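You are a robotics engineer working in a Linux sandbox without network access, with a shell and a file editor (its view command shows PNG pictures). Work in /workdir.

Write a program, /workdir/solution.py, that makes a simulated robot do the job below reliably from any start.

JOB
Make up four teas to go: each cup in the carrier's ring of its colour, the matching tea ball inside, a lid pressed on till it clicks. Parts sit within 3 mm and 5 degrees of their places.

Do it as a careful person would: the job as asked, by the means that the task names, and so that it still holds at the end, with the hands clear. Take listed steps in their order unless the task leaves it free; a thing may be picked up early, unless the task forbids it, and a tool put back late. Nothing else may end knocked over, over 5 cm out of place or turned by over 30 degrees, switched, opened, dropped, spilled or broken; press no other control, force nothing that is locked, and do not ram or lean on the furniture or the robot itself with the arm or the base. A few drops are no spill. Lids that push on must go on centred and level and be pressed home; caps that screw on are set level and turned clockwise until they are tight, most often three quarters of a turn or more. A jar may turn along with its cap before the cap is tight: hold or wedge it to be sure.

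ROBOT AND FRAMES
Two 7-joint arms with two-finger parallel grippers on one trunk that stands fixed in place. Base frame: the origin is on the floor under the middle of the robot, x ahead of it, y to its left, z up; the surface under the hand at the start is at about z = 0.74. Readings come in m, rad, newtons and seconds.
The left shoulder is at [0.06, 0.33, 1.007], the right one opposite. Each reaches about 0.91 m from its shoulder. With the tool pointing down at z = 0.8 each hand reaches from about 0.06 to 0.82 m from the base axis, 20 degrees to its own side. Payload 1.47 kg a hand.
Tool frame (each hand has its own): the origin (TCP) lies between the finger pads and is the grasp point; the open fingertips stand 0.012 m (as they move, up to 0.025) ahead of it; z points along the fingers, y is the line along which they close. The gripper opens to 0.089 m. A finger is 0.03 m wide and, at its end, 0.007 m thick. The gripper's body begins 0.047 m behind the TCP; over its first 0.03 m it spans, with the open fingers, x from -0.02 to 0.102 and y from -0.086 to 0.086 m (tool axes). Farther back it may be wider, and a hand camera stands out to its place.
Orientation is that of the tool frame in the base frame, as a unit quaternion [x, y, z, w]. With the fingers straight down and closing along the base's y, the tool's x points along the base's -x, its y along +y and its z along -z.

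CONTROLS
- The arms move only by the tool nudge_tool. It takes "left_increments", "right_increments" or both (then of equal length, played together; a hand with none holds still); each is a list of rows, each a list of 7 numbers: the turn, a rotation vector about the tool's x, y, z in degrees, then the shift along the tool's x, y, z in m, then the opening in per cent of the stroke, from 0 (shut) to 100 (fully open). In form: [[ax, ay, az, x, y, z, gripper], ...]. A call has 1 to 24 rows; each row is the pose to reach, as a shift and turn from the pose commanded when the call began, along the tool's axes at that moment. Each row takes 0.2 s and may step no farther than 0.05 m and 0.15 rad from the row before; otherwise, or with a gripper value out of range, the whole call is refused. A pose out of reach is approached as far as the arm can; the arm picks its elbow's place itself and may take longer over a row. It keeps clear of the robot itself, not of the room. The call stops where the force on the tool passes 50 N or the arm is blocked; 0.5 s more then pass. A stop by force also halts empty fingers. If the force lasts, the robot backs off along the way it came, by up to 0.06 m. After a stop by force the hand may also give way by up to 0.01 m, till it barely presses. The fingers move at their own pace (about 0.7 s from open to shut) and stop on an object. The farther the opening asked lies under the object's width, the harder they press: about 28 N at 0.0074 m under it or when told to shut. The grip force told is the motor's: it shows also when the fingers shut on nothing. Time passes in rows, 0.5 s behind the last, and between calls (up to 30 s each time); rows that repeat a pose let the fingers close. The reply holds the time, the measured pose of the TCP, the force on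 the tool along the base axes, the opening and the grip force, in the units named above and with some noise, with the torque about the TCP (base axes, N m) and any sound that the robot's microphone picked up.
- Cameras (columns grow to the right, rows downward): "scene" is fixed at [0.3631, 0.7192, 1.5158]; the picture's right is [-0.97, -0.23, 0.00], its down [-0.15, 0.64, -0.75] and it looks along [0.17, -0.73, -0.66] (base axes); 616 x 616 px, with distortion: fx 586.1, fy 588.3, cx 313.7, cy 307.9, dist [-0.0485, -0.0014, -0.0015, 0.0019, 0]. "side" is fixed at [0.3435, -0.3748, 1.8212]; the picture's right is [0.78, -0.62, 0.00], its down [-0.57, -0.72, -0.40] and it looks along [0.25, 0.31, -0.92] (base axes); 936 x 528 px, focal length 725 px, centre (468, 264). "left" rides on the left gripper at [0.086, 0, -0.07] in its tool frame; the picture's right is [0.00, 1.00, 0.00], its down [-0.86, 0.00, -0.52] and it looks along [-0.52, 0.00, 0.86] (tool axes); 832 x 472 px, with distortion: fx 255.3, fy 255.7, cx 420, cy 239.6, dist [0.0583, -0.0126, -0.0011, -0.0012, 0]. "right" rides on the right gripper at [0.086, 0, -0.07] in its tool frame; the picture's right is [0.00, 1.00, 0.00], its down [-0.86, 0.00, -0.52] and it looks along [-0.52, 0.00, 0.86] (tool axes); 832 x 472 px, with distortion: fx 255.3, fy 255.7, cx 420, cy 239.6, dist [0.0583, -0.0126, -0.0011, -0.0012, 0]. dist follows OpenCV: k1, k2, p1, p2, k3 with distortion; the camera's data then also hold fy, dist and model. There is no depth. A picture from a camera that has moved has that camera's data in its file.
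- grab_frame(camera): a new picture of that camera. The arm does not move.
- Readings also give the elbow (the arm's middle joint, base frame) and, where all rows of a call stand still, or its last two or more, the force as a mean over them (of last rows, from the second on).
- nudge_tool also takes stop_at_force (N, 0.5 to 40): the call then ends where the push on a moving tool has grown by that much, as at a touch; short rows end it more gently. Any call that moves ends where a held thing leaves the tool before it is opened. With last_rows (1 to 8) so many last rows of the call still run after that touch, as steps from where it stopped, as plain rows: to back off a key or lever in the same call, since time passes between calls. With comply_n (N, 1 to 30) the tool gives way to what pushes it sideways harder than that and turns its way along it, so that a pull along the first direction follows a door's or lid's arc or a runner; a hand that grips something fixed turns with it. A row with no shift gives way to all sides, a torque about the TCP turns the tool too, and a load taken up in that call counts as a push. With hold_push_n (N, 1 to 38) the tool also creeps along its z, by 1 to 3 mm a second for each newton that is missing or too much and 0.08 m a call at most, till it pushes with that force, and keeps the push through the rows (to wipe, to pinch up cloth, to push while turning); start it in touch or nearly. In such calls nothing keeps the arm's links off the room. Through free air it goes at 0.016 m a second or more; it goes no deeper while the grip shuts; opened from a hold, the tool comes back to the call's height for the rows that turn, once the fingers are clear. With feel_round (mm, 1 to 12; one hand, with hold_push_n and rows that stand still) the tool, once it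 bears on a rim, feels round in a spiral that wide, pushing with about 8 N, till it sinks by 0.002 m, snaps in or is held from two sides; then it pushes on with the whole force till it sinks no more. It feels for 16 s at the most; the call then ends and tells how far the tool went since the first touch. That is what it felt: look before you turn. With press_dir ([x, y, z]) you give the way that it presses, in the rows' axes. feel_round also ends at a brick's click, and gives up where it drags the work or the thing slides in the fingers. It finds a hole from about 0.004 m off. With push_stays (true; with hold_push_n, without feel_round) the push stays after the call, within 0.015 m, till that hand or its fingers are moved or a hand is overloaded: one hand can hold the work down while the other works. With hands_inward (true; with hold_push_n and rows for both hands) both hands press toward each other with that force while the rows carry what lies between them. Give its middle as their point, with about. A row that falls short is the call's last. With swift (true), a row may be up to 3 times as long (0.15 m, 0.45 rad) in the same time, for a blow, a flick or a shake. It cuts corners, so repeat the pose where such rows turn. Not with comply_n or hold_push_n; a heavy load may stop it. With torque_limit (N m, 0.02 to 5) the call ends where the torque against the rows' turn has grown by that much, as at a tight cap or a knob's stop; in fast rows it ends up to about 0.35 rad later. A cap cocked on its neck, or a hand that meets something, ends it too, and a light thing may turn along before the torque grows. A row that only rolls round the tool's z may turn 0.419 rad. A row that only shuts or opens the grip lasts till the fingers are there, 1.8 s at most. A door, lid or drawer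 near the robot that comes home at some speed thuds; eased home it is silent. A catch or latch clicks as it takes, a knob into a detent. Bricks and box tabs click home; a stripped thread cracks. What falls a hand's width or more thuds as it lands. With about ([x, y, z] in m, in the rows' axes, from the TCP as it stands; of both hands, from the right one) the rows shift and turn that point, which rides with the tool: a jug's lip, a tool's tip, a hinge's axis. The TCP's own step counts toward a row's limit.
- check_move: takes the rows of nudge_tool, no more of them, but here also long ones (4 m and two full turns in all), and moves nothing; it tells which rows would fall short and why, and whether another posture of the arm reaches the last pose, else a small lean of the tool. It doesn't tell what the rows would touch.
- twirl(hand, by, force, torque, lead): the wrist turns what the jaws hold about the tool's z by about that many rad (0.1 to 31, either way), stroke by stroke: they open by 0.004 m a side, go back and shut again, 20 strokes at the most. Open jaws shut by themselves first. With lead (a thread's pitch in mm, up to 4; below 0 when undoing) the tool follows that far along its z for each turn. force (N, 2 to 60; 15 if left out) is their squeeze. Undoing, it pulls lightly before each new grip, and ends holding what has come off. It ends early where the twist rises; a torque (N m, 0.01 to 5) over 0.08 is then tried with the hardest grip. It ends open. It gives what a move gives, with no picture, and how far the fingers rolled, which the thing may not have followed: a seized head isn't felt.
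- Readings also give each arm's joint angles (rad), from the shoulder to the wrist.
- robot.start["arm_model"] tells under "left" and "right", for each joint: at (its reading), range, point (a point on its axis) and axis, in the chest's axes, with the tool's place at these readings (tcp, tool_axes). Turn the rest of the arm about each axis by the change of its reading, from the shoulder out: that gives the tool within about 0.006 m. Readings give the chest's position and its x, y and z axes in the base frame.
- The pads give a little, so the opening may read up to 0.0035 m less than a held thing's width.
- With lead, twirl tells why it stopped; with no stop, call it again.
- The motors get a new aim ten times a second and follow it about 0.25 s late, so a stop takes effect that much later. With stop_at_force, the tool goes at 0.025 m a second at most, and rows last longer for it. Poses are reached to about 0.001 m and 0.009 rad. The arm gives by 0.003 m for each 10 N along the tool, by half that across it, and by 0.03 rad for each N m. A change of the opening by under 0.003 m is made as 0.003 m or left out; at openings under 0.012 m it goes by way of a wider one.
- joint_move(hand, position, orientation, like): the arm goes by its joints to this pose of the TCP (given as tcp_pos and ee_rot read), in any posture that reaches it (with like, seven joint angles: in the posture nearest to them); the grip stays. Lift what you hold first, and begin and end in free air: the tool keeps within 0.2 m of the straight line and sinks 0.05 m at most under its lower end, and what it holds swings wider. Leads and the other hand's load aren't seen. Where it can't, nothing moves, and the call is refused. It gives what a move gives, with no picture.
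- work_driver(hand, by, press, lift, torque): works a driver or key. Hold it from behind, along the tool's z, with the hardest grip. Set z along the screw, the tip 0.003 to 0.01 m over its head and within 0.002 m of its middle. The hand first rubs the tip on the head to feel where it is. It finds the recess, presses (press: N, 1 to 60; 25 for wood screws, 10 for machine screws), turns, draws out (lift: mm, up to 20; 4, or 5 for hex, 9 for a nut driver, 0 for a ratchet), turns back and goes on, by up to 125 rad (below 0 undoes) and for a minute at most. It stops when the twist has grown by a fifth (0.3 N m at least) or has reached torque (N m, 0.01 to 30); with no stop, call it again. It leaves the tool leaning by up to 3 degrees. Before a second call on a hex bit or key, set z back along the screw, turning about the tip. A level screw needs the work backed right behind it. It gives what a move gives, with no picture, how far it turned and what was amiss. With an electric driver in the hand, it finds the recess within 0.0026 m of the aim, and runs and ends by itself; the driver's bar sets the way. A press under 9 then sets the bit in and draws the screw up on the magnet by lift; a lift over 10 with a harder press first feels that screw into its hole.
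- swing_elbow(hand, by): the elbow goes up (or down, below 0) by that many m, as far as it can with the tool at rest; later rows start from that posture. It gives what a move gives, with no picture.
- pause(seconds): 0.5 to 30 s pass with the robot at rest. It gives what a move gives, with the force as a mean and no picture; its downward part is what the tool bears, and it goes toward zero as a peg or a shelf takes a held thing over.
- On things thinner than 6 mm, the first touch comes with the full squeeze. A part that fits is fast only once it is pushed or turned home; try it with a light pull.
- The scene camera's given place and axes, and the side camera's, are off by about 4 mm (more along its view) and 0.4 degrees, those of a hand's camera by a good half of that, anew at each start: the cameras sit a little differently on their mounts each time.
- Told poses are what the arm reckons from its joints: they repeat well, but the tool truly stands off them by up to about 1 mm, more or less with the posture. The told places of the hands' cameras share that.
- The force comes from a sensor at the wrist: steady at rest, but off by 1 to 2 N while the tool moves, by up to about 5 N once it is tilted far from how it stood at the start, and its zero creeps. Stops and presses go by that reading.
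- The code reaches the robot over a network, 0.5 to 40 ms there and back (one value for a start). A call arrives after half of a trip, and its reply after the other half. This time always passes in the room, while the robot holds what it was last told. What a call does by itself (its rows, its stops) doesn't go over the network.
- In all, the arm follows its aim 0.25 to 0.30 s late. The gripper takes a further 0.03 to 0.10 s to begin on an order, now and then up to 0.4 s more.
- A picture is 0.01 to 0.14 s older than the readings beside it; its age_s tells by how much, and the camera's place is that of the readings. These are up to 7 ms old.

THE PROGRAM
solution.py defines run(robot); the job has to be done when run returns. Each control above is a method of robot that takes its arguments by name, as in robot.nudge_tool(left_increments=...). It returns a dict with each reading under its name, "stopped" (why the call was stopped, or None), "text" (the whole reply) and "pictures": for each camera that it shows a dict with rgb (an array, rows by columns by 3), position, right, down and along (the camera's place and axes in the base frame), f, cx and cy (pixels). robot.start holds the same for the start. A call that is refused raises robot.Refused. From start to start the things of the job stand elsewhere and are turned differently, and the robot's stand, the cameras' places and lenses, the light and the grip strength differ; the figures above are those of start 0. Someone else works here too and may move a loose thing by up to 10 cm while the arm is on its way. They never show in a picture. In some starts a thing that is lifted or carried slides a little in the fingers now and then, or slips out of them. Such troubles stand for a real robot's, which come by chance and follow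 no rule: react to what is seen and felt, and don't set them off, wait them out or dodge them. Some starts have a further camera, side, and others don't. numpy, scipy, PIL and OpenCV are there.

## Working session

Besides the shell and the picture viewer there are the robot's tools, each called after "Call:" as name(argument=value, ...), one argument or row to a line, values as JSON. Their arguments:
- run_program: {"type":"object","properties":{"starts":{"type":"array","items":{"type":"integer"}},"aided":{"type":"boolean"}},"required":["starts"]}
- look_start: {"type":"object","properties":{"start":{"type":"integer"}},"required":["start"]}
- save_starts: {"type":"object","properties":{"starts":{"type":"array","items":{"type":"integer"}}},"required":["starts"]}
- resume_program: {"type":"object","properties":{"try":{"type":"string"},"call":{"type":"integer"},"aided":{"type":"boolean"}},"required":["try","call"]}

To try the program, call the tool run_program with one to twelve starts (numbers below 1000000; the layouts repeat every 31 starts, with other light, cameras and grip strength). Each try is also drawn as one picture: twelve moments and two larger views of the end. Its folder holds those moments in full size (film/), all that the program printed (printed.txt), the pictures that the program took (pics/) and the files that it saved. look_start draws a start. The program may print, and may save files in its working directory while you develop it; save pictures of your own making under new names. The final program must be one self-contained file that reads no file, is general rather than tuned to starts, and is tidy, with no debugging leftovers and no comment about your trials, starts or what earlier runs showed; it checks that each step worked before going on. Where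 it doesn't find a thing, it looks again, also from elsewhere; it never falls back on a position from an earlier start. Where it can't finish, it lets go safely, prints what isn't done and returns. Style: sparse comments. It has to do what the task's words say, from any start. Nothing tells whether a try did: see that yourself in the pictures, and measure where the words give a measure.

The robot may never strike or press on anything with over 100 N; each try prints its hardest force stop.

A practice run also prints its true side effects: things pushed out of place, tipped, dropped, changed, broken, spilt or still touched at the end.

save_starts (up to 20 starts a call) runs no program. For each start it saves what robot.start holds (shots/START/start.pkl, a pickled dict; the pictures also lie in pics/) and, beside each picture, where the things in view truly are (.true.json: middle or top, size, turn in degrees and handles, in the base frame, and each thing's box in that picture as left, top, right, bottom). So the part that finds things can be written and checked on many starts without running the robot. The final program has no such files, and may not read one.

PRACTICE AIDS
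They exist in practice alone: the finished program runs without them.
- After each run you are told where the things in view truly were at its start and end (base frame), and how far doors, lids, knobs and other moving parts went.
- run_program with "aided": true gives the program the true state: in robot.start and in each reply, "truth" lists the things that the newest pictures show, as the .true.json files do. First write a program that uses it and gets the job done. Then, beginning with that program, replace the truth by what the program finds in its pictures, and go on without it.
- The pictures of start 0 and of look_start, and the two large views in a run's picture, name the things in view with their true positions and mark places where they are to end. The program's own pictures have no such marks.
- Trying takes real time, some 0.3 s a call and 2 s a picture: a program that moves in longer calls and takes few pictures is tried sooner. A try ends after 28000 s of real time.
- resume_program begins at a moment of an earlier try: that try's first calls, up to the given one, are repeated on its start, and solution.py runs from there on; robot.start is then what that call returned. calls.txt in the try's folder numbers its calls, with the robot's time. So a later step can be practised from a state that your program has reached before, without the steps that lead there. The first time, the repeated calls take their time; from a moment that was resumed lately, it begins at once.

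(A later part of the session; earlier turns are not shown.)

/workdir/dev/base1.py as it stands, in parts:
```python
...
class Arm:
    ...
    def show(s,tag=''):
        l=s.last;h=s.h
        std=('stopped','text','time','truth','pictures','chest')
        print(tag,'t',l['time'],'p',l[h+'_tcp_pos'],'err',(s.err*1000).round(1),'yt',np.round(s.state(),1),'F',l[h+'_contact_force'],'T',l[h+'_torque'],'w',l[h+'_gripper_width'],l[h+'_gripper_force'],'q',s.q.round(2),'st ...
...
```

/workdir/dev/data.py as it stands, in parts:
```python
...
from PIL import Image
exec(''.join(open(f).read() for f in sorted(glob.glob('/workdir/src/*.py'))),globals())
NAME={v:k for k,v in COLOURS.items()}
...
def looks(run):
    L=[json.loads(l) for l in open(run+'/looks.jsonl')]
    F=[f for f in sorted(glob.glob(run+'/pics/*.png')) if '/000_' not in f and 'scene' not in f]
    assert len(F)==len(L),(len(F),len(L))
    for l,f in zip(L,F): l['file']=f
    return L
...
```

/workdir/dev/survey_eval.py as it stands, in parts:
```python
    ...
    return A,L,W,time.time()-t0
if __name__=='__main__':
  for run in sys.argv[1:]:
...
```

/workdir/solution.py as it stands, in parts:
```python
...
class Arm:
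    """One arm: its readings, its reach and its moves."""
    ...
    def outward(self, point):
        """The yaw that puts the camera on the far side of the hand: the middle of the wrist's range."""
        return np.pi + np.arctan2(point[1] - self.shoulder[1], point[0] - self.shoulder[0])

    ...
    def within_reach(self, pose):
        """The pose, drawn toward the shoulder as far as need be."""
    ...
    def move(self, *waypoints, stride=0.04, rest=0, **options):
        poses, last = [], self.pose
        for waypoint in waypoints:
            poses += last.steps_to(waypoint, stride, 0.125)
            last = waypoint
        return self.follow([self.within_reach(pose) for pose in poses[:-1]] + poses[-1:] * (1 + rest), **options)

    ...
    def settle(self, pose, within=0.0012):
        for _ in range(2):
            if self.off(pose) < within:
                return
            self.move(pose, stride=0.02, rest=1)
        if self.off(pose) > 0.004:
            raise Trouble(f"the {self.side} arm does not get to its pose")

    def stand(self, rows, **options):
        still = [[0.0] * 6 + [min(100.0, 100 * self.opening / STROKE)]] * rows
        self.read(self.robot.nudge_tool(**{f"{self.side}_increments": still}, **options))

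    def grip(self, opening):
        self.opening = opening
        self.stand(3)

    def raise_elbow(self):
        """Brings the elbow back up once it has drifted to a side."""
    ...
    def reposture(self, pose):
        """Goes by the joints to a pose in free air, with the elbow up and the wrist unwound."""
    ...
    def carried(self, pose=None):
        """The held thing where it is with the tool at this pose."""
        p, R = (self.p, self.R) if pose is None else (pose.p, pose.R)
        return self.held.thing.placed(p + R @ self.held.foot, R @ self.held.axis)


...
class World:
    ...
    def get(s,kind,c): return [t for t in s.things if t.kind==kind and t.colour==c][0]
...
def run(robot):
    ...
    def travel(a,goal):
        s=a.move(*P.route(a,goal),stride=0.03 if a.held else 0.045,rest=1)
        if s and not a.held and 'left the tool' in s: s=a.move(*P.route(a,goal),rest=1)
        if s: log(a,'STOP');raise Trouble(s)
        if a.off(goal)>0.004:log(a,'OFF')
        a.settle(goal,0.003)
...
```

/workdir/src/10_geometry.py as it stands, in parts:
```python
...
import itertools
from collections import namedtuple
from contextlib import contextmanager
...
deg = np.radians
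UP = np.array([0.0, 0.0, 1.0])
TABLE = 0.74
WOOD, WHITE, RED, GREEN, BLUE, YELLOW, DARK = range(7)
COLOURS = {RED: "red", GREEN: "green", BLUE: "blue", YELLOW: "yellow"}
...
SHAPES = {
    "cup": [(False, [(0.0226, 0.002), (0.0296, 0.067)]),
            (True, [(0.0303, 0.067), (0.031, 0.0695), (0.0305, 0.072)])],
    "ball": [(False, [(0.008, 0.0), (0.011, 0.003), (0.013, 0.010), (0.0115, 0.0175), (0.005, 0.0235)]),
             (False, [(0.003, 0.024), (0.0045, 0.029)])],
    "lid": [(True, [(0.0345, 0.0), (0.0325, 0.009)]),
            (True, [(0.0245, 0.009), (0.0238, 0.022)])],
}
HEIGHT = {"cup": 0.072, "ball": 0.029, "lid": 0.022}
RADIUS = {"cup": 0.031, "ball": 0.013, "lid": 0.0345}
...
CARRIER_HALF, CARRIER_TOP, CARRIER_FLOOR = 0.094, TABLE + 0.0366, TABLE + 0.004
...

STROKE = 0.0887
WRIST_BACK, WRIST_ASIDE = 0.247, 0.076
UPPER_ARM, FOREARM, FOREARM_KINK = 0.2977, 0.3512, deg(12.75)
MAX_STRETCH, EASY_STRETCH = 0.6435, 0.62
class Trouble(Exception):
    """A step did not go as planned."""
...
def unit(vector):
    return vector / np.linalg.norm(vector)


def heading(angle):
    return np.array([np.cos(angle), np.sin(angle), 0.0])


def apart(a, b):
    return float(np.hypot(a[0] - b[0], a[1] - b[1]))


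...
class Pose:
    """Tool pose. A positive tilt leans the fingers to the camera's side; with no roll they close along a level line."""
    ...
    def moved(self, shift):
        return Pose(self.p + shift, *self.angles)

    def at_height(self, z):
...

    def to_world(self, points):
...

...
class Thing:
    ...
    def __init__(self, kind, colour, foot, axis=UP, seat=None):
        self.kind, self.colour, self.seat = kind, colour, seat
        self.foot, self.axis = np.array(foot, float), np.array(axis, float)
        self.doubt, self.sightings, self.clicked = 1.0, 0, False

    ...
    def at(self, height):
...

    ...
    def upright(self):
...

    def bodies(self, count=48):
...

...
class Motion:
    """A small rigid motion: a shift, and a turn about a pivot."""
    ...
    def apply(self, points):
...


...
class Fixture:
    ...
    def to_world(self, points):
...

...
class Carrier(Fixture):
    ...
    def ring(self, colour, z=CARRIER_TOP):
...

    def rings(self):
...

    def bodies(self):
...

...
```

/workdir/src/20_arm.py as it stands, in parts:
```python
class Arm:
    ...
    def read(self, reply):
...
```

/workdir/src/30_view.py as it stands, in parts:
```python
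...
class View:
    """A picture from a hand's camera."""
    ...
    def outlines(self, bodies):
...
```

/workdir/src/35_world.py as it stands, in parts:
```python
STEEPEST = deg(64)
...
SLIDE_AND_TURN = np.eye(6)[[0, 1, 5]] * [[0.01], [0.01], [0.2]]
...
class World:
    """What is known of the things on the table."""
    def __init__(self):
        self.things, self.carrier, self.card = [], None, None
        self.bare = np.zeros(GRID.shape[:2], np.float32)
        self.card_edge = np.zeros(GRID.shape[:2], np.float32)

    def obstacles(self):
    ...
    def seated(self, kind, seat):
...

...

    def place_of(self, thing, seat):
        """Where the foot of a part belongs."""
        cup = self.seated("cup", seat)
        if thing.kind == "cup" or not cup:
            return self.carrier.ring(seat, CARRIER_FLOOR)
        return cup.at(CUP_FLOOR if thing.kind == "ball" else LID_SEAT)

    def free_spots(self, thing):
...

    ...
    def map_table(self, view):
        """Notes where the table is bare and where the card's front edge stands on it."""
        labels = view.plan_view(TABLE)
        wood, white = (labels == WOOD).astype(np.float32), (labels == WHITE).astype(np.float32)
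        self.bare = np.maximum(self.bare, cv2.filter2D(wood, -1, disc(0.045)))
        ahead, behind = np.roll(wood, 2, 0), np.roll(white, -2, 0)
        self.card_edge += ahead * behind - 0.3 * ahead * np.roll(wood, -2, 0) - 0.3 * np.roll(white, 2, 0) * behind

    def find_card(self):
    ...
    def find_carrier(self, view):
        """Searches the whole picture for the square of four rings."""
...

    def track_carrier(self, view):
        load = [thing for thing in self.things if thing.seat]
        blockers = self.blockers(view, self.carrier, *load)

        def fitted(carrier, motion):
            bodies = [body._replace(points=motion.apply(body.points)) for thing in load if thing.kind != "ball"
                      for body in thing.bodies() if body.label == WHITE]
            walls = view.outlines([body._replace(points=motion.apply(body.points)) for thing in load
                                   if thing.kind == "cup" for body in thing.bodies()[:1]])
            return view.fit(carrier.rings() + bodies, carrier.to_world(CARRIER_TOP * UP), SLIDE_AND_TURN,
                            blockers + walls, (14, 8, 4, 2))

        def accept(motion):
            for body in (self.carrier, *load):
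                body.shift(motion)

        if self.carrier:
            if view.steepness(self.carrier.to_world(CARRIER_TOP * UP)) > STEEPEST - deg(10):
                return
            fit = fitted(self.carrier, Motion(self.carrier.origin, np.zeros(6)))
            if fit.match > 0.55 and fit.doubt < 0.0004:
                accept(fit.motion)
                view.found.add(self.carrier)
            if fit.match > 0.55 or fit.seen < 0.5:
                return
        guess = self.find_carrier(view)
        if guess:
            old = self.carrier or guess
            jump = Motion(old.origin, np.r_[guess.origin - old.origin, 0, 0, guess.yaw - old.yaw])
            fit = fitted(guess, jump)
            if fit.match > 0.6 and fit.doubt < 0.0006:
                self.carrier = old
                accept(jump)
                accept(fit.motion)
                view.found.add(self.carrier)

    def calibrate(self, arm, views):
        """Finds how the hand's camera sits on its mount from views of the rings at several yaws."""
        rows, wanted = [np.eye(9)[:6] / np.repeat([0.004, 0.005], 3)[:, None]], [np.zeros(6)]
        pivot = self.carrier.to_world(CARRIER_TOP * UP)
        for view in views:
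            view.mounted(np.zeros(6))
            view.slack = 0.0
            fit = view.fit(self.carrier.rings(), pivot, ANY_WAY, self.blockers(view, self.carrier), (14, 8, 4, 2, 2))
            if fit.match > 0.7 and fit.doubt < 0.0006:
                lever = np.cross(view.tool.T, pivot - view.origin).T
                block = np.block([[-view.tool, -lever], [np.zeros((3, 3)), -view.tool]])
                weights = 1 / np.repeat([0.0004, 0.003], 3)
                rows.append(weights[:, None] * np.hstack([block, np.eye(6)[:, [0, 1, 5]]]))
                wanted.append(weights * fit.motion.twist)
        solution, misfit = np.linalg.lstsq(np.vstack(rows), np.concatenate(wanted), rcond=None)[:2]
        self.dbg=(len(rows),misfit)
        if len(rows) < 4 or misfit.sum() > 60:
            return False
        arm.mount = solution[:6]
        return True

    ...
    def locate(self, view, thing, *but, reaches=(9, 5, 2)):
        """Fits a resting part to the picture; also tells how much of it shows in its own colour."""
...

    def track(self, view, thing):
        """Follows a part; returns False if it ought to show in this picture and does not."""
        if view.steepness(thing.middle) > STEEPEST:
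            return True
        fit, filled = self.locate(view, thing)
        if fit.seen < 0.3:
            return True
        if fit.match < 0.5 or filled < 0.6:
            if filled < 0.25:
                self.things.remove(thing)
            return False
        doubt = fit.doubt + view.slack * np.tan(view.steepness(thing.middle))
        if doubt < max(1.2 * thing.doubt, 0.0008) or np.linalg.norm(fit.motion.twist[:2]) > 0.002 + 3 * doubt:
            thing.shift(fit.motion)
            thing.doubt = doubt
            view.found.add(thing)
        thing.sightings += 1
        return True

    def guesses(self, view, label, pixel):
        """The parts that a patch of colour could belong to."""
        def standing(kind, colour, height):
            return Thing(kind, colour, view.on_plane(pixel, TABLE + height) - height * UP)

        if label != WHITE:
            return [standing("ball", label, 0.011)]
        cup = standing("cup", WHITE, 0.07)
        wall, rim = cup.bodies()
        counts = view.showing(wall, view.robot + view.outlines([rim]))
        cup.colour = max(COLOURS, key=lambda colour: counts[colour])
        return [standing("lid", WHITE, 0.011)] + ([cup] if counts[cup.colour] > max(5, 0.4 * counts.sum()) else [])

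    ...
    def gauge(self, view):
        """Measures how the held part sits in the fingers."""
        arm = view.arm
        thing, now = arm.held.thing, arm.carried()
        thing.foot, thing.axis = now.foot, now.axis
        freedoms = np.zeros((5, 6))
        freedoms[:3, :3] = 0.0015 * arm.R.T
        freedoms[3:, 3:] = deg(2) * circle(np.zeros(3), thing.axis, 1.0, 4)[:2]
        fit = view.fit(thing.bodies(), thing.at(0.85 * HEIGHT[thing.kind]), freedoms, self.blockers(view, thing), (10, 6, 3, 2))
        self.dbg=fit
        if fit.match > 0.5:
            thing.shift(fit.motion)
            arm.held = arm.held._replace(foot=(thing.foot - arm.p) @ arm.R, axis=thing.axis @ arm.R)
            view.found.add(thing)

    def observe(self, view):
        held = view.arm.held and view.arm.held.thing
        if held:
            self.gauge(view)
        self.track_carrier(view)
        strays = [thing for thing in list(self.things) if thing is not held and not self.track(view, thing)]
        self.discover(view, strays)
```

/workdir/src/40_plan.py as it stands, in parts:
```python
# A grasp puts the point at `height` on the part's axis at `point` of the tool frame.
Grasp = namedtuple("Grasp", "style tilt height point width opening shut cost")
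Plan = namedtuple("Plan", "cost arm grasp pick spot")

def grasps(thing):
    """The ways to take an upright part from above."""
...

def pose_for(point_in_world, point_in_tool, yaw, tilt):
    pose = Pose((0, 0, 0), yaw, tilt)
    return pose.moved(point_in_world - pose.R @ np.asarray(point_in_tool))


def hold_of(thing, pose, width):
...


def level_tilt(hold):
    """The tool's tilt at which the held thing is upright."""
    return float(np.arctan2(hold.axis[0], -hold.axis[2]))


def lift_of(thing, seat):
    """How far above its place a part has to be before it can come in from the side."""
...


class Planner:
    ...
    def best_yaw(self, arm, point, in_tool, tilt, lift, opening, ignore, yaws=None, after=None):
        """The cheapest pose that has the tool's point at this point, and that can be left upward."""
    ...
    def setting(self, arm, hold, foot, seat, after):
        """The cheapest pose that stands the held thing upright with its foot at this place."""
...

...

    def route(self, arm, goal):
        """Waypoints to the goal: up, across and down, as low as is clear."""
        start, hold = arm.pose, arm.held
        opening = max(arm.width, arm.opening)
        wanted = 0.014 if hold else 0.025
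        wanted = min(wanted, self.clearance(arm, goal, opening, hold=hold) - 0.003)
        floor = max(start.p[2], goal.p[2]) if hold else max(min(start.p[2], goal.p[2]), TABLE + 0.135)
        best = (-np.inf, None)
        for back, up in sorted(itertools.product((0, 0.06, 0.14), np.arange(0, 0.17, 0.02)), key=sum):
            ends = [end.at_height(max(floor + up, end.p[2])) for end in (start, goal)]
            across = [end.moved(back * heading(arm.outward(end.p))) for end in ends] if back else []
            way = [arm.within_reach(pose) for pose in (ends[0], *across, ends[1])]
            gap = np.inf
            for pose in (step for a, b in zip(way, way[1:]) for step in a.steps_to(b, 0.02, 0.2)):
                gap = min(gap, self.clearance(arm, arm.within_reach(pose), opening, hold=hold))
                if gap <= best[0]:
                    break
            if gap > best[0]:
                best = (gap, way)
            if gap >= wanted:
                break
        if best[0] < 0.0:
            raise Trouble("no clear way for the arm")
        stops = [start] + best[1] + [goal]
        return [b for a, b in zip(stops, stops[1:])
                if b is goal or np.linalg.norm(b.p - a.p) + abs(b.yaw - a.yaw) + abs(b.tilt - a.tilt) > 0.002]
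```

```bash
cd /workdir; python - <<'E'
import re
s=open('src/10_geometry.py').read()
s=s.replace('''[(0.0226, 0.002), (0.0296, 0.067)]''','''[(0.0223, 0.002), (0.0296, 0.067)]''')
s=s.replace('''[(0.0303, 0.067), (0.031, 0.0695), (0.0305, 0.072)]''','''[(0.0305, 0.0682), (0.0312, 0.0702), (0.0305, 0.0724)]''')
s=s.replace('''[(0.0345, 0.0), (0.0325, 0.009)]''','''[(0.0344, 0.0), (0.0327, 0.009)]''')
s=s.replace('''[(0.0245, 0.009), (0.0238, 0.022)]''','''[(0.0245, 0.009), (0.0232, 0.0218)]''')
open('src/10_geometry.py','w').write(s)
E
time python tmp/t6.py
```

```text
('ball', 0, 4, 'near') 1574 0.1 0.48
('ball', 0, 4, 'side') 381 0.25 0.32
('ball', 0, 10, 'near') 317 -0.01 0.31
('ball', 0, 10, 'side') 1650 -0.02 0.26
('ball', 0, 18, 'far') 856 0.15 0.32
('ball', 0, 18, 'side') 905 0.12 0.29
('ball', 1, 30, 'far') 470 -0.02 0.23
('cup', 0, 0, 'near') 1560 -0.39 0.58
('cup', 0, 0, 'side') 530 0.04 0.5
('cup', 0, 16, 'side') 770 0.17 0.27
('cup', 0, 32, 'side') 746 0.19 0.22
('cup', 0, 48, 'side') 462 0.19 0.24
('cup', 1, 68, 'near') 6247 -0.04 0.64
('cup', 1, 70, 'near') 6738 -0.01 0.18
('cup', 1, 70, 'side') 10210 0.03 0.23
('cup', 1, 72, 'far') 10812 -0.06 0.28
('cup', 1, 72, 'side') 5213 0.06 0.26
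('lid', 0, 0, 'near') 8577 -0.02 0.17
('lid', 0, 0, 'side') 4754 -0.19 0.35
('lid', 0, 8, 'far') 313 -0.07 0.14
('lid', 0, 8, 'side') 778 0.13 0.17
('lid', 0, 10, 'far') 2081 -0.09 0.15
('lid', 0, 10, 'side') 4337 0.09 0.18
('lid', 1, 22, 'far') 2810 -0.09 0.12
('lid', 1, 22, 'side') 397 -0.05 0.13
cup* 280 radial = a*tan+b [ 0.91 -0.23] sd 0.63 side 0.01 0.46
lid 21 radial = a*tan+b [-0.34  0.76] sd 0.54 side -0.05 0.71
ball* 61 radial = a*tan+b [0.27 0.07] sd 0.42 side 0.01 0.43
lid* 93 radial = a*tan+b [0.18 0.23] sd 0.4 side -0.02 0.42
ball 63 radial = a*tan+b [0.38 0.18] sd 0.54 side -0.04 0.47
cup 26 radial = a*tan+b [ 1.67 -0.86] sd 0.83 side 0.25 0.64
real	1m18.323s
user	1m14.770s
sys	0m3.117s
```

```bash
cd /workdir; python - <<'E'
s=open('src/10_geometry.py').read()
s=s.replace('[(0.0223, 0.002), (0.0296, 0.067)]','[(0.0225, 0.003), (0.0298, 0.067)]')
s=s.replace("self.doubt, self.sightings, self.clicked = 1.0, 0, False","self.doubt, self.misses, self.last_seen = 1.0, 0, 0")
s=s.replace('''HEIGHT = {"cup"''','''KINDS = ("cup", "ball", "lid")
HEIGHT = {"cup"''')
s=s.replace('''STROKE = 0.0887
''','''STROKE = 0.0887
CAMERA = (0.086, 0.0, -0.07)
''')
open('src/10_geometry.py','w').write(s)

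s=open('src/35_world.py').read()
s=s.replace("        self.dbg=(len(rows),misfit)\n","").replace("        self.dbg=fit\n","")
s=s.replace("self.things, self.carrier, self.card = [], None, None","self.things, self.carrier, self.card, self.views = [], None, None, 0")
a=s.index("    def track_carrier"); b=s.index("    def calibrate")
s=s[:a]+'''    def track_carrier(self, view):
        load = [thing for thing in self.things if thing.seat]
        blockers = self.blockers(view, self.carrier, *load)

        def fitted(carrier, jump):
            cargo = view.outlines([body._replace(points=jump.apply(body.points))
                                   for thing in load if thing.kind != "ball" for body in thing.bodies()])
            return view.fit(carrier.rings(), carrier.to_world(CARRIER_TOP * UP), SLIDE_AND_TURN,
                            blockers + cargo, (14, 8, 4, 2))

        def accept(*motions):
            for motion, body in itertools.product(motions, (self.carrier, *load)):
                body.shift(motion)
            view.found.add(self.carrier)

        if self.carrier:
            if view.steepness(self.carrier.to_world(CARRIER_TOP * UP)) > STEEPEST - deg(10):
                return
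            fit = fitted(self.carrier, Motion(self.carrier.origin, np.zeros(6)))
            if fit.match > 0.55 and fit.doubt < 0.0004:
                accept(fit.motion)
            if fit.match > 0.55 or fit.seen < 0.5:
                return
        guess = self.find_carrier(view)
        if guess:
            old = self.carrier or guess
            jump = Motion(old.origin, np.r_[guess.origin - old.origin, 0, 0, guess.yaw - old.yaw])
            fit = fitted(guess, jump)
            if fit.match > 0.6 and fit.doubt < 0.0006:
                self.carrier = old
                accept(jump, fit.motion)

'''+s[b:]
a=s.index("    def track(self"); b=s.index("    def guesses")
s=s[:a]+'''    def track(self, view, thing):
        """Follows a part; returns False if it ought to show in this picture and does not."""
        steepness = view.steepness(thing.middle)
        if steepness > (deg(20) if thing.seat else STEEPEST):
            return True
        fit, filled = self.locate(view, thing)
        if fit.seen < 0.3:
            return True
        if fit.match < 0.5 or filled < 0.6:
            thing.misses += 1
            if filled < 0.25 or thing.misses > 2:
                self.things.remove(thing)
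            return False
        doubt = fit.doubt + view.slack * np.tan(steepness)
        if doubt < max(1.2 * thing.doubt, 0.0008) or np.linalg.norm(fit.motion.twist[:2]) > 0.002 + 3 * doubt:
            thing.shift(fit.motion)
            thing.doubt = doubt
            view.found.add(thing)
        thing.misses, thing.last_seen = 0, self.views
        return True

'''+s[b:]
s=s.replace('''        held = view.arm.held and view.arm.held.thing
''','''        self.views += 1
        held = view.arm.held and view.arm.held.thing
''')
s=s.replace('''        strays = [thing for thing in list(self.things) if thing is not held and not self.track(view, thing)]
''','''        shut = [thing.seat for thing in self.things if thing.kind == "lid" and thing.seat]
        open_ = [thing for thing in self.things if thing is not held and (thing.kind == "lid" or thing.seat not in shut)]
        strays = [thing for thing in open_ if not self.track(view, thing)]
''')
open('src/35_world.py','w').write(s)

s=open('src/40_plan.py').read()
s=s.replace('''def pose_for(point_in_world, point_in_tool, yaw, tilt):
    pose = Pose((0, 0, 0), yaw, tilt)
''','''def pose_for(point_in_world, point_in_tool, *angles):
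    pose = Pose((0, 0, 0), *angles)
''')
s=s.replace('''def level_tilt(hold):
    """The tool's tilt at which the held thing is upright."""
    return float(np.arctan2(hold.axis[0], -hold.axis[2]))
''','''def level(hold):
    """The tool's tilt and roll at which the held thing is upright."""
    return np.arctan2(hold.axis[0], -hold.axis[2]), -np.arcsin(hold.axis[1])
''')
s=s.replace("level_tilt(hold)","level(hold)[0]")
s=s.replace('''Grasp = namedtuple("Grasp", "style tilt height point width opening shut cost")''','''Grasp = namedtuple("Grasp", "style tilt height point width opening shut cost")
RELEASE = {"rim": 0.076, "boss": 0.062, "knob": 0.013, "body": 0.04}''')
s=s.replace("abs(b.yaw - a.yaw) + abs(b.tilt - a.tilt)","np.abs(b.angles - a.angles).sum()")
open('src/40_plan.py','w').write(s)
E
cat > src/50_job.py <<'E'


TOLERANCE = {"cup": 0.0015, "ball": 0.0018, "lid": 0.0019}
ATTEMPTS = 7
VANTAGE_POINTS = [(0.42, 0.2), (0.72, 0.35), (0.72, 0.1), (0.5, 0.5), (0.33, 0.0), (0.8, 0.5), (0.33, 0.4), (0.58, 0.25)]


class Job:
    def __init__(self, robot):
        self.robot, self.world = robot, World()
        self.arms = [Arm(robot, "left"), Arm(robot, "right")]
        self.planner = Planner(self.world, self.arms)
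        self.done, self.attempts = set(), Counter()

    def other(self, arm):
        return self.arms[1 - self.arms.index(arm)]

    def nearest(self, point):
        return min(self.arms, key=lambda arm: apart(arm.shoulder, point))

    def look(self, arm, survey=False):
        reply = self.robot.grab_frame(camera=arm.side)
        arm.read(reply)
        view = View(reply["pictures"][arm.side], arm, self.other(arm))
        if survey:
            self.world.map_table(view)
            self.world.find_card()
        self.world.observe(view)
        return view

    def travel(self, arm, goal):
        for _ in range(2):
            stopped = arm.move(*self.planner.route(arm, goal), stride=0.03 if arm.held else 0.045, rest=1)
            self.check_hold(arm)
            if not stopped:
                return arm.settle(goal, 0.003)
            if "left the tool" not in stopped:
                break
        raise Trouble(f"the {arm.side} arm was stopped: {stopped}")

    def check_hold(self, arm):
        if arm.held and not arm.gripping:
            raise Trouble(f"the {arm.held.thing} slipped out")

    def park(self, arm):
        place = np.array([0.44, arm.sign * 0.46, 0.99])
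        pose = Pose(place, arm.outward(place))
        if arm.off(pose) > 0.01:
            self.travel(arm, pose)
        if arm.twisted:
            arm.reposture(pose)

    def call_up(self, arm):
        """Makes room for one arm to work."""
        self.park(self.other(arm))
        if arm.twisted:
            self.park(arm)

    def overlook(self, arm, point, height=0.25, survey=False):
        """Looks straight down on a point."""
        eye = np.array([point[0], point[1], TABLE + height])
        arm.opening = arm.opening if arm.held else STROKE
        pose = self.planner.best_yaw(arm, eye, CAMERA, deg(18), 0.0, arm.opening, (), after=arm.pose)[1]
        self.travel(arm, pose or arm.within_reach(pose_for(eye, CAMERA, arm.outward(eye), deg(30))))
        return self.look(arm, survey)

    def survey(self):
        """Maps the table and finds how each hand's camera sits."""
        for arm in self.arms:
            self.park(arm)
        for arm in self.arms:
            self.look(arm, survey=True)
        for arm in self.arms:
            self.call_up(arm)
            place = np.array([0.56, arm.sign * 0.3, 1.0])
            self.travel(arm, Pose(place, arm.outward(place), deg(42)))
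            self.look(arm, survey=True)
            if not self.search(lambda: self.world.carrier, (0.6, 0.0), [arm]):
                raise Trouble("the carrier was not found")
            self.calibrate(arm)
        self.search(lambda: all(self.world.count(kind) >= len(COLOURS) for kind in KINDS))

    def calibrate(self, arm):
        for _ in range(3):
            views, before = [], self.world.carrier.origin
            for turn, back in ((65, 0.125), (0, 0.17), (-65, 0.125)):
                middle = self.world.carrier.to_world(CARRIER_TOP * UP)
                yaw = arm.outward(middle) + arm.sign * deg(turn)
                self.travel(arm, arm.within_reach(pose_for(middle, (0.03, 0, back), yaw)))
                views.append(self.look(arm, survey=True))
            if apart(before, self.world.carrier.origin) < 0.015 and self.world.calibrate(arm, views):
                return

    def search(self, found, near=None, arms=None):
        """Looks from one place after another until `found` says so."""
        stops = [(arm, (x, arm.sign * y)) for arm in arms or self.arms for x, y in VANTAGE_POINTS]
        if near is not None:
            stops = [(min(arms or self.arms, key=lambda arm: apart(arm.shoulder, near)), near)] + sorted(
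                stops, key=lambda stop: apart(stop[1], near))
        while stops and not found():
            arm, point = stops.pop(0) if near is not None else stops.pop(np.argmax(
                [self.world.unexplored(point) for _, point in stops]))
            try:
                self.call_up(arm)
                self.overlook(arm, point, 0.31, survey=True)
            except Trouble:
                continue
        return found()

    def approach(self, plan, thing):
        """Brings the open fingers round a part; returns False if it is no longer where the plan had it."""
        arm, grasp, planned = plan.arm, plan.grasp, thing.foot
        self.call_up(arm)
        arm.opening = grasp.opening
        self.travel(arm, plan.pick.moved(0.04 * UP))
        if not thing.seat and not self.still_at(arm, thing, planned, 0.008):
            return False
        pick, aimed = plan.pick.moved(thing.foot - planned), thing.foot
        arm.settle(pick.moved(0.04 * UP), 0.002)
        if arm.move(pick, stride=0.01, stop_at_force=4):
            raise Trouble(f"the fingers met something on their way to the {thing}")
        if not thing.seat and not self.still_at(arm, thing, aimed, 0.003):
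            self.withdraw(arm)
            return False
        return True

    def still_at(self, arm, thing, place, within):
        if thing in self.look(arm).found and apart(thing.foot, place) < within:
            return True
        self.robot.pause(seconds=1.0)
        return False

    def take(self, plan, thing):
        arm = plan.arm
        arm.grip(plan.grasp.shut)
        if not arm.gripping:
            raise Trouble(f"the fingers shut beside the {thing}")
        hold = hold_of(thing, arm.pose, plan.grasp.width)
        arm.held = hold._replace(foot=hold.foot * [1, 0, 1])

    def aim(self, arm, foot):
        """The pose that has the held part upright with its foot at this place."""
        return pose_for(foot, arm.held.foot, arm.pose.yaw, *level(arm.held))

    def bring_over(self, arm, seat, spot):
        """Carries the held part to above its place, which is measured anew from there."""
        world, thing = self.world, arm.held.thing
        lift = lift_of(thing, seat) * UP
        for _ in range(4):
            foot = world.place_of(thing, seat) if seat else spot
            pose = self.planner.setting(arm, arm.held, foot, seat, arm.pose)[1]
            if not pose:
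                raise Trouble(f"no way to set the {thing} down")
            self.travel(arm, pose.moved(lift))
            view = self.look(arm)
            if not seat:
                return
            if world.carrier not in view.found:
                self.overlook(arm, world.carrier.origin, 0.31)
            elif apart(foot, world.place_of(thing, seat)) < 0.008:
                return
        raise Trouble("the carrier cannot be made out")

    def set_down(self, arm, seat, spot):
        thing = arm.held.thing

        def place():
            return self.world.place_of(thing, seat) if seat else spot

        arm.settle(self.aim(arm, place() + (lift_of(thing, seat) - 0.005) * UP), 0.0008)
        if seat and thing.kind != "ball":
            self.lower(arm, self.aim(arm, place() + 0.008 * UP))
            self.look(arm)
            arm.settle(self.aim(arm, place() + 0.006 * UP), 0.0005)
        # A tilted hand would wedge in the cup, so it lets the ball go a little short of the floor.
        short = 0.025 * abs(arm.pose.tilt) - 0.002 if seat and thing.kind == "ball" else -0.003
        arm.move(self.aim(arm, place() + short * UP), stride=0.01, stop_at_force=2.5)
        self.check_hold(arm)
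        if arm.carried().foot[2] > place()[2] + max(short, 0) + 0.005:
            raise Trouble(f"the {thing} met something on its way down")
        if seat and thing.kind == "lid":
            self.press(arm)
        thing.foot, thing.axis, thing.seat, thing.doubt = place(), UP, seat, 1.0

    def lower(self, arm, pose):
        stopped = arm.move(pose, stride=0.01, rest=1, stop_at_force=2.5)
        self.check_hold(arm)
        if stopped:
            raise Trouble(f"the {arm.held.thing} met something on its way down")

    def press(self, arm):
        """Presses the lid till it clicks; leaning inward makes up for the arm's giving way outward."""
        way = (unit(0.28 * heading(arm.outward(arm.p)) - UP) @ arm.R).tolist()
        arm.heard.clear()
        for force in (12, 18, 22, 26, 30):
            if not arm.heard:
                arm.stand(4, hold_push_n=force, press_dir=way)
        arm.stand(3, hold_push_n=2, press_dir=way)
        if not arm.heard:
            raise Trouble("the lid did not click")

    def let_go(self, arm, style):
        arm.grip(RELEASE[style])
        arm.held = None
        self.withdraw(arm)

    def withdraw(self, arm):
        pose = arm.within_reach(arm.pose.at_height(max(arm.p[2] + 0.04, TABLE + 0.13)))
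        if arm.move(pose, stride=0.02, rest=1):
            arm.move(pose, stride=0.02, rest=1)
        arm.raise_elbow()

    def choose(self, kind, seat):
        loose = self.world.loose(kind, seat)
        if not loose and not self.search(lambda: self.world.loose(kind, seat)):
            self.attempts[kind, seat] = ATTEMPTS
            raise Trouble("it was not found")
        if kind == "lid":
            return min(self.world.loose(kind, seat), key=lambda lid: apart(lid.foot, self.world.carrier.ring(seat)) + lid.misses)
        return max(self.world.loose(kind, seat), key=lambda thing: thing.last_seen)

    def fetch(self, kind, seat):
        """Brings a part to its seat, or to a spot on the way from which it is easier to take."""
        thing = self.choose(kind, seat)
        plan = self.planner.plan(thing, seat)
        arm, goal = plan.arm, seat if plan.spot is None else None
        if not self.approach(plan, thing):
            self.overlook(arm, thing.foot)
            return
        self.take(plan, thing)
        arm.move(arm.pose.moved(0.02 * UP), stride=0.01)
        self.check_hold(arm)
        self.bring_over(arm, goal, plan.spot)
        self.set_down(arm, goal, plan.spot)
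        self.let_go(arm, plan.grasp.style)
        if goal:
            self.inspect(arm, seat)

    def recentre(self, kind, seat):
        """Slides a seated part into the middle."""
        thing = self.world.seated("lid", seat) or self.world.seated(kind, seat)
        riders = [other for other in self.world.things if other.seat == seat and (thing.kind != "ball" or other is thing)]
        plan = self.planner.nudging(thing, self.target(thing))
        arm = plan.arm
        self.call_up(arm)
        if thing not in self.overlook(arm, thing.foot).found:
            return self.inspect(arm, seat)
        plan, shift = self.planner.nudging(thing, self.target(thing), [arm]), (self.target(thing) - thing.foot) * [1, 1, 0]
        self.approach(plan, thing)
        self.take(plan, thing)
        start = arm.pose
        arm.move(start.moved(0.001 * UP), start.moved(shift + 0.001 * UP), start.moved(shift), stop_at_force=4)
        for rider in riders:
            rider.foot = rider.foot + shift
        self.let_go(arm, plan.grasp.style)
        self.inspect(arm, seat)

    def target(self, thing):
        return self.world.place_of(thing, thing.seat) if thing.kind == "ball" else self.world.carrier.ring(thing.seat)

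    def inspect(self, arm, seat):
        """Checks from straight above that the parts in one ring are there and centred."""
        world = self.world
        view = self.overlook(arm, world.carrier.ring(seat))
        if apart(view.origin, world.carrier.ring(seat)) > 0.02:
            view = self.overlook(arm, world.carrier.ring(seat))
        for kind in ("lid",) if world.seated("lid", seat) else ("cup", "ball"):
            thing = world.seated(kind, seat)
            self.done.discard((kind, seat))
            if thing in view.found and apart(thing.foot, self.target(thing)) < TOLERANCE[kind]:
                self.done.add((kind, seat))

    def recover(self):
        """Leaves each hand empty and clear after a step has failed."""
        for arm in self.arms:
            if arm.held:
                thing = arm.held.thing
                if arm.gripping:
                    self.put_aside(arm)
                    continue
                arm.held, lost = None, arm.carried().foot
                self.world.things.remove(thing)
                self.robot.pause(seconds=1.5)
                self.withdraw(arm)
                count = self.world.count(thing.kind)
                self.search(lambda: self.world.count(thing.kind) > count, lost)
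            elif arm.p[2] < TABLE + 0.12:
                self.withdraw(arm)

    def put_aside(self, arm):
        thing = arm.held.thing
        arm.move(arm.pose.at_height(max(arm.p[2], TABLE + 0.13)), stride=0.02)
        for spot in sorted(self.world.free_spots(thing), key=lambda spot: apart(spot, arm.p) + apart(spot, arm.shoulder)):
            if self.planner.setting(arm, arm.held, spot, None, arm.pose)[1]:
                self.bring_over(arm, None, spot)
                self.set_down(arm, None, spot)
                break
        arm.grip(arm.held.width + 0.018)
        arm.held = None
        self.withdraw(arm)

    def next_step(self):
        for index, kind in enumerate(KINDS):
            seats = [seat for seat in COLOURS if (kind, seat) not in self.done and self.attempts[kind, seat] < ATTEMPTS
                     and all(self.world.seated(earlier, seat) for earlier in KINDS[:index])]
            if seats:
                return kind, min(seats, key=lambda seat: (self.attempts[kind, seat] // 3, -round(self.world.carrier.ring(seat)[0], 1)))
        return None

    def run(self):
        self.survey()
        while step := self.next_step():
            self.attempts[step] += 1
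            try:
                (self.recentre if self.world.seated(*step) else self.fetch)(*step)
            except Trouble as trouble:
                print(f"{COLOURS[step[1]]} {step[0]}: {trouble}")
                self.recover()


def run(robot):
    job = Job(robot)
    try:
        job.run()
        for arm in job.arms:
            job.park(arm)
    except Trouble as trouble:
        print(f"gave up: {trouble}")
    for kind, seat in itertools.product(KINDS, COLOURS):
        if (kind, seat) not in job.done:
            print(f"not done: the {kind} of the {COLOURS[seat]} tea")
E
python - <<'E'
s=open('/workdir/src/10_geometry.py').read()
s=s.replace("from collections import namedtuple","from collections import Counter, namedtuple")
open('/workdir/src/10_geometry.py','w').write(s)
s=open('/workdir/src/35_world.py').read()
s=s.replace('''    def place_of(self''','''    def count(self, kind):
        colours = [thing.colour for thing in self.things if thing.kind == kind]
        return len(colours if kind == "lid" else set(colours))

    def unexplored(self, point):
        """How much of the table round a point no camera has seen."""
        near = np.linalg.norm(GRID[..., :2] - point[:2], axis=-1) < 0.16
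        return (near & (self.looks < 1)).sum() + 0.3 * (near & (self.looks < 2)).sum()

    def place_of(self''')
s=s.replace('''        self.bare = np.zeros(GRID.shape[:2], np.float32)
        self.card_edge = np.zeros(GRID.shape[:2], np.float32)
''','''        self.bare, self.card_edge, self.looks = np.zeros((3, *GRID.shape[:2]), np.float32)
''')
s=s.replace('''        ahead, behind = np.roll''','''        self.looks += (labels != DARK) & (np.linalg.norm(GRID[..., :2] - view.origin[:2], axis=-1) < 1.3 * (view.origin[2] - TABLE))
        ahead, behind = np.roll''')
open('/workdir/src/35_world.py','w').write(s)
s=open('/workdir/src/40_plan.py').read()
s=s.replace('''    def route(self''','''    def nudging(self, thing, target, arms=None):
        """The best way to take hold of a part where it is seated."""
        ignore = [other for other in self.world.things if other.seat == thing.seat] + [self.world.carrier]
        plans = []
        for arm, grasp in itertools.product(arms or self.arms, grasps(thing)):
            yaws = None
            if thing.kind == "ball":
                if grasp.style != "knob" or grasp.tilt > deg(13):
                    continue
                # Within the cup the fingers can be off its middle only across the line that they close along.
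                line = np.arctan2(*(thing.foot - target)[1::-1])
                yaws = arm.outward(target) + np.array([(line - arm.outward(target) + np.pi / 2) % np.pi - np.pi / 2])
                grasp = grasp._replace(opening=0.014)
            cost, pick = self.best_yaw(arm, thing.at(grasp.height), grasp.point, grasp.tilt, lift_of(thing, thing.seat),
                                       grasp.opening, ignore, yaws)
            if pick:
                plans.append(Plan(cost + grasp.cost + 0.5 * apart(thing.foot, arm.shoulder), arm, grasp, pick, None))
        if not plans:
            raise Trouble(f"no way to take hold of the {thing}")
        return min(plans, key=lambda plan: plan.cost)

    def route(self''')
open('/workdir/src/40_plan.py','w').write(s)
E
cat > dev/hook.py <<'E'


# ---------------------------------------------------------------- dev hook
import pickle, time, sys, traceback
_NAME={v:k for k,v in COLOURS.items()}
class Recorder:
    def __init__(s,robot):
        s.robot=robot;s.start=robot.start;s.Refused=robot.Refused;s.f=open('rec.pkl','wb');s.n=0;s.truth=robot.start.get('truth');s.time=0
        s.dump('start',{},robot.start)
    def dump(s,name,kw,r):
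        if isinstance(r,dict):
            r=dict(r);r['pictures']={k:{a:b for a,b in v.items() if a!='rgb'} for k,v in (r.get('pictures') or {}).items()}
        pickle.dump((name,kw,r),s.f);s.f.flush()
    def __getattr__(s,name):
        def call(**kw):
            try: r=getattr(s.robot,name)(**kw)
            except s.Refused as e: s.dump(name,kw,str(e));raise
            s.n+=1;s.dump(name,kw,r);s.truth=r.get('truth');s.time=r['time'];return r
        return call
def note(*a): print(*a,file=LOG,flush=True)
def mm(v): return ' '.join(f'{x*1000:.1f}' for x in np.atleast_1d(v))
def true_of(T,thing):
    best=None
    for t in T or []:
        n=t['name'].split()
        if n[-1]==thing.kind and _NAME.get(n[0],WHITE)==thing.colour:
            d=np.linalg.norm(np.array(t['centre'])-thing.middle)
            if best is None or d<best[0]:best=(d,t)
    return best and best[1]
def instrument(robot):
    def wrap(cls,name,before=None,after=None):
        f=getattr(cls,name);f=getattr(f,'orig',f)
        def g(self,*a,**k):
            if before:before(self,*a,**k)
            r=f(self,*a,**k)
            if after:after(self,r,*a,**k)
            return r
        g.orig=f;setattr(cls,name,g)
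    def looked(job,v,arm,survey=False):
        W=job.world;T=robot.truth;tag=sys._getframe(2).f_code.co_name
        if tag in('overlook','still_at'):tag=sys._getframe(3).f_code.co_name
        if tag=='g':tag=sys._getframe(4).f_code.co_name
        s=f'    #{robot.n} {tag} {arm.side[0]} n={"".join(str(sum(t.kind==k for t in W.things)) for k in KINDS)}'
        off=np.zeros(3)
        car=[t for t in T or [] if 'carrier' in t['name']]
        if W.carrier in v.found:
            s+=' car'
            if car: off=(W.carrier.origin-car[0]['centre'])*[1,1,0];s+=f'({mm(off[:2])})'
        if arm.held:
            t=arm.held.thing;s+=f' held{"" if t in v.found else "(NOT GAUGED)"} foot[{mm(arm.held.foot)}] lev{np.degrees(level(arm.held)).round(1)}';q=true_of(T,t)
            if q: s+=f' err[{mm(t.middle-q["centre"]-off)}] tilt {np.degrees(np.arccos(min(1,t.axis[2]))):.1f}/{q["tilt"]}'
        for t in W.things:
            q=true_of(T,t)
            if t in v.found and q and not(arm.held and t is arm.held.thing):
                e=t.middle-q['centre']
                if np.linalg.norm(e)>(0.012 if survey else 0.005): s+=f' !{t} err[{mm(e)}]'
                elif t.seat and apart(t.foot,v.origin)<0.03: s+=f' {t.kind} off[{mm((t.foot-W.carrier.ring(t.seat))[:2])}] err[{mm((e-off)[:2])}]'
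            elif t in v.found and t.seat and apart(t.foot,v.origin)<0.03: s+=f' {t.kind} off[{mm((t.foot-W.carrier.ring(t.seat))[:2])}]'
            elif t in v.found and T is not None and not q and not(arm.held and t is arm.held.thing): s+=f' ?{t} {t.foot[:2].round(3)}'
        note(s)
    wrap(Job,'look',after=looked)
    wrap(Job,'fetch',before=lambda j,k,s:note(f'FETCH {k} {COLOURS[s]} call {robot.n} t={robot.time:.0f}'))
    wrap(Job,'recentre',before=lambda j,k,s:note(f'RECENTRE {k} {COLOURS[s]} call {robot.n}'))
    wrap(Job,'recover',before=lambda j:note('TROUBLE',sys.exc_info()[1],'call',robot.n,[(a.p,a.width,a.stopped) for a in j.arms]))
    wrap(Job,'approach',before=lambda j,p,t:note(f'  plan {t} {t.foot[:2].round(3)} {p.arm.side} {p.grasp.style} tilt {np.degrees(p.grasp.tilt):.0f} cost {p.cost:.2f} spot {p.spot}'),after=lambda j,r,p,t:r or note('  MOVED/UNSEEN'))
    wrap(Job,'press',after=lambda j,r,a:note('    pressed',a.heard,a.force))
    wrap(Job,'survey',after=lambda j,r:note('SURVEY',[(str(t),t.foot[:2].round(2).tolist()) for t in j.world.things],j.world.card and j.world.card.origin.round(3)))
    wrap(World,'calibrate',after=lambda w,r,a,v:note('  calib',r,mm(a.mount[:3]),np.degrees(a.mount[3:]).round(2)))
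    wrap(Arm,'reposture',before=lambda a,p:note('  reposture',a.side,a.joints))
_run=run
def run(robot):
    global LOG
    LOG=open('log.txt','w');rec=Recorder(robot);instrument(rec);t0=time.time()
    try: _run(rec)
    except Exception: note('CRASH',traceback.format_exc());raise
    note('END calls',rec.n,'robot s',round(rec.time),'real s',round(time.time()-t0),'cpu',round(time.process_time()))
E
cat > build.sh <<'E'
#!/bin/bash
cd /workdir; cat src/*.py > solution.py
for f in "$@"; do cat dev/$f.py >> solution.py; done
python -m pyflakes solution.py 2>/dev/null | head; python -m py_compile solution.py && wc -l solution.py
E
chmod +x build.sh; ./build.sh hook
```

```text
1505 solution.py
```

Call:
run_program(
  starts=[32],
  aided=true,
)

```text
start 32: the program crashed; ended at 14 s after 5 calls; force stops 0; side effects: none; picture: runs/013_start32/film.png
truly, at the start (base frame, m): red cup middle [0.406, -0.098, 0.776], turned 79.0 degrees; red tea ball middle [0.644, 0.164, 0.754], turned -23.0 degrees; yellow cup middle [0.741, 0.271, 0.776], turned 56.0 degrees; yellow tea ball middle [0.772, -0.244, 0.754], turned 59.0 degrees; green cup middle [0.512, -0.282, 0.776], turned -4.0 degrees; green tea ball middle [0.802, 0.045, 0.754], turned -40.0 degrees; blue cup middle [0.446, 0.023, 0.776], turned 164.0 degrees; blue tea ball middle [0.7, -0.341, 0.754], turned 75.0 degrees; cup lid middle [0.757, 0.172, 0.751], turned -96.0 degrees; cup lid middle [0.623, -0.431, 0.751], turned -119.0 degrees; cup lid middle [0.485, 0.198, 0.751], turned 56.0 degrees; cup lid middle [0.822, -0.092, 0.751], turned -76.0 degrees; cup carrier middle [0.655, 0.0, 0.758], turned -90.0 degrees
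truly, at the end (base frame, m): red cup middle [0.406, -0.098, 0.776], turned 79.0 degrees; red tea ball middle [0.644, 0.164, 0.754], turned -23.0 degrees; yellow cup middle [0.741, 0.271, 0.776], turned 56.0 degrees; yellow tea ball middle [0.772, -0.244, 0.754], turned 59.0 degrees; green cup middle [0.512, -0.282, 0.776], turned -4.0 degrees; green tea ball middle [0.802, 0.045, 0.754], turned -40.0 degrees; blue cup middle [0.446, 0.023, 0.776], turned 164.0 degrees; blue tea ball middle [0.7, -0.341, 0.754], turned 75.0 degrees; cup lid middle [0.757, 0.172, 0.751], turned -96.0 degrees; cup lid middle [0.623, -0.431, 0.751], turned -119.0 degrees; cup lid middle [0.485, 0.198, 0.751], turned 56.0 degrees; cup lid middle [0.822, -0.092, 0.751], turned -76.0 degrees
Traceback (most recent call last):
  File "solution.py", line 1503, in run
    try: _run(rec)
         ~~~~^^^^^
  File "solution.py", line 1422, in run
    job.run()
    ~~~~~~~^^
  File "solution.py", line 1409, in run
    self.survey()
    ~~~~~~~~~~~^^
  File "solution.py", line 1464, in g
    r=f(self,*a,**k)
  File "solution.py", line 1170, in survey
    self.look(arm, survey=True)
    ~~~~~~~~~^^^^^^^^^^^^^^^^^^
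  File "solution.py", line 1464, in g
    r=f(self,*a,**k)
  File "solution.py", line 1120, in look
    reply = self.robot.grab_frame(camera=arm.side)
  File "solution.py", line 1447, in call
    s.n+=1;s.dump(name,kw,r);s.truth=r.get('truth');s.time=r['time'];return r
                                                           ~^^^^^^^^
KeyError: 'time'
```

```bash
cd /workdir; python - <<'E'
import pickle
f=open('runs/013_start32/rec.pkl','rb')
while True:
    try: n,k,r=pickle.load(f)
    except EOFError: break
print(n,r.keys(),r['text'][:600])
E
sed -i "s/s.time=r\['time'\]/s.time=r.get('time',s.time)/" dev/hook.py
python - <<'E'
s=open('/workdir/src/50_job.py').read()
s=s.replace('''        reply = self.robot.grab_frame(camera=arm.side)
        arm.read(reply)
        view = View(reply["pictures"][arm.side], arm, self.other(arm))
''','''        view = View(self.robot.grab_frame(camera=arm.side)["pictures"][arm.side], arm, self.other(arm))
''')
open('/workdir/src/50_job.py','w').write(s)
E
./build.sh hook
cat > dev/replay.py <<'E'
"""replay a recorded run with the present sources: python dev/replay.py run [upto]"""
import sys,os,glob,pickle,numpy as np
from PIL import Image
class Diverged(BaseException): pass
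class Replay:
    class Refused(Exception): pass
    def __init__(s,run,upto=10**9):
        f=open(run+'/rec.pkl','rb');s.calls=[];s.upto=upto
        while True:
            try: s.calls.append(pickle.load(f))
            except EOFError: break
        s.start=s.calls[0][2];s.n=0;s.truth=None;s.time=0
        for k,p in s.start['pictures'].items():
            if os.path.exists(f'{run}/pics/000_{k}.png'): p['rgb']=np.array(Image.open(f'{run}/pics/000_{k}.png').convert('RGB'))
        files=[f for f in sorted(glob.glob(run+'/pics/*.png'),key=lambda f:int(os.path.basename(f).split('_')[0])) if '/000_' not in f]
        for n,k,r in s.calls:
            if n=='grab_frame' and files: r['file']=files.pop(0)
    def __getattr__(s,name):
        def call(**kw):
            s.n+=1
            if s.n>=len(s.calls) or s.n>s.upto or s.calls[s.n][0]!=name: raise Diverged(f'call {s.n}: {name}')
            r=s.calls[s.n][2]
            if isinstance(r,str): raise s.Refused(r)
            s.truth=r.get('truth');s.time=r.get('time',s.time)
            if name=='grab_frame':
                r=dict(r);r['pictures']={k:dict(p,rgb=np.array(Image.open(r['file']).convert('RGB'))) for k,p in r['pictures'].items()}
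            return r
        return call
def load(g):
    exec(compile(''.join(open(f).read() for f in sorted(glob.glob('/workdir/src/*.py'))+['/workdir/dev/hook.py']),'all','exec'),g)
def replay(run,upto=10**9,log=None,g=None):
    if g is None: g={'__name__':'x'};load(g)
    g['LOG']=log or open(os.devnull,'w');R=Replay(run,upto);g['instrument'](R);job=g['Job'](R);job.views=[]
    f=g['World'].observe;f=getattr(f,'orig',f)
    def obs(w,v): job.views.append(v);v.n=R.n;v.truth=R.truth;return f(w,v)
    obs.orig=f;g['World'].observe=obs
    try: job.run()
    except Diverged as e: print('stopped at',e,file=g['LOG'])
    return job,g
if __name__=='__main__': replay(sys.argv[1],int(sys.argv[2]) if len(sys.argv)>2 else 10**9,sys.stdout)
E
```

```text
grab_frame dict_keys(['stopped', 'text', 'taken', 'truth', 'pictures']) taken
1503 solution.py
```

Call:
run_program(
  starts=[32],
  aided=true,
)

```text
start 32: the program ran to its end; ended at 516 s after 352 calls; force stops 0; side effects: none; picture: runs/014_start32/film.png
truly, at the start (base frame, m): red cup middle [0.406, -0.098, 0.776], turned 79.0 degrees; red tea ball middle [0.644, 0.164, 0.754], turned -23.0 degrees; yellow cup middle [0.741, 0.271, 0.776], turned 56.0 degrees; yellow tea ball middle [0.772, -0.244, 0.754], turned 59.0 degrees; green cup middle [0.512, -0.282, 0.776], turned -4.0 degrees; green tea ball middle [0.802, 0.045, 0.754], turned -40.0 degrees; blue cup middle [0.446, 0.023, 0.776], turned 164.0 degrees; blue tea ball middle [0.7, -0.341, 0.754], turned 75.0 degrees; cup lid middle [0.757, 0.172, 0.751], turned -96.0 degrees; cup lid middle [0.623, -0.431, 0.751], turned -119.0 degrees; cup lid middle [0.485, 0.198, 0.751], turned 56.0 degrees; cup lid middle [0.822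, -0.092, 0.751], turned -76.0 degrees; cup carrier middle [0.655, 0.0, 0.758], turned -90.0 degrees
truly, at the end (base frame, m): red cup middle [0.707, 0.045, 0.78], turned 92.0 degrees; red tea ball middle [0.707, 0.044, 0.763], turned -30.0 degrees; yellow cup middle [0.708, -0.049, 0.78], turned 24.0 degrees; yellow tea ball middle [0.707, -0.049, 0.763], turned 60.0 degrees; green cup middle [0.611, 0.044, 0.78], turned 12.0 degrees; green tea ball middle [0.611, 0.043, 0.763], turned -45.0 degrees; blue cup middle [0.613, -0.051, 0.78], turned 169.0 degrees; blue tea ball middle [0.613, -0.052, 0.763], turned 82.0 degrees; cup lid middle [0.707, 0.045, 0.821], turned -91.0 degrees; cup lid middle [0.613, -0.051, 0.821], turned -112.0 degrees; cup lid middle [0.611, 0.044, 0.821], turned 61.0 degrees; cup lid middle [0.708, -0.049, 0.821], turned -76.0 degrees
```

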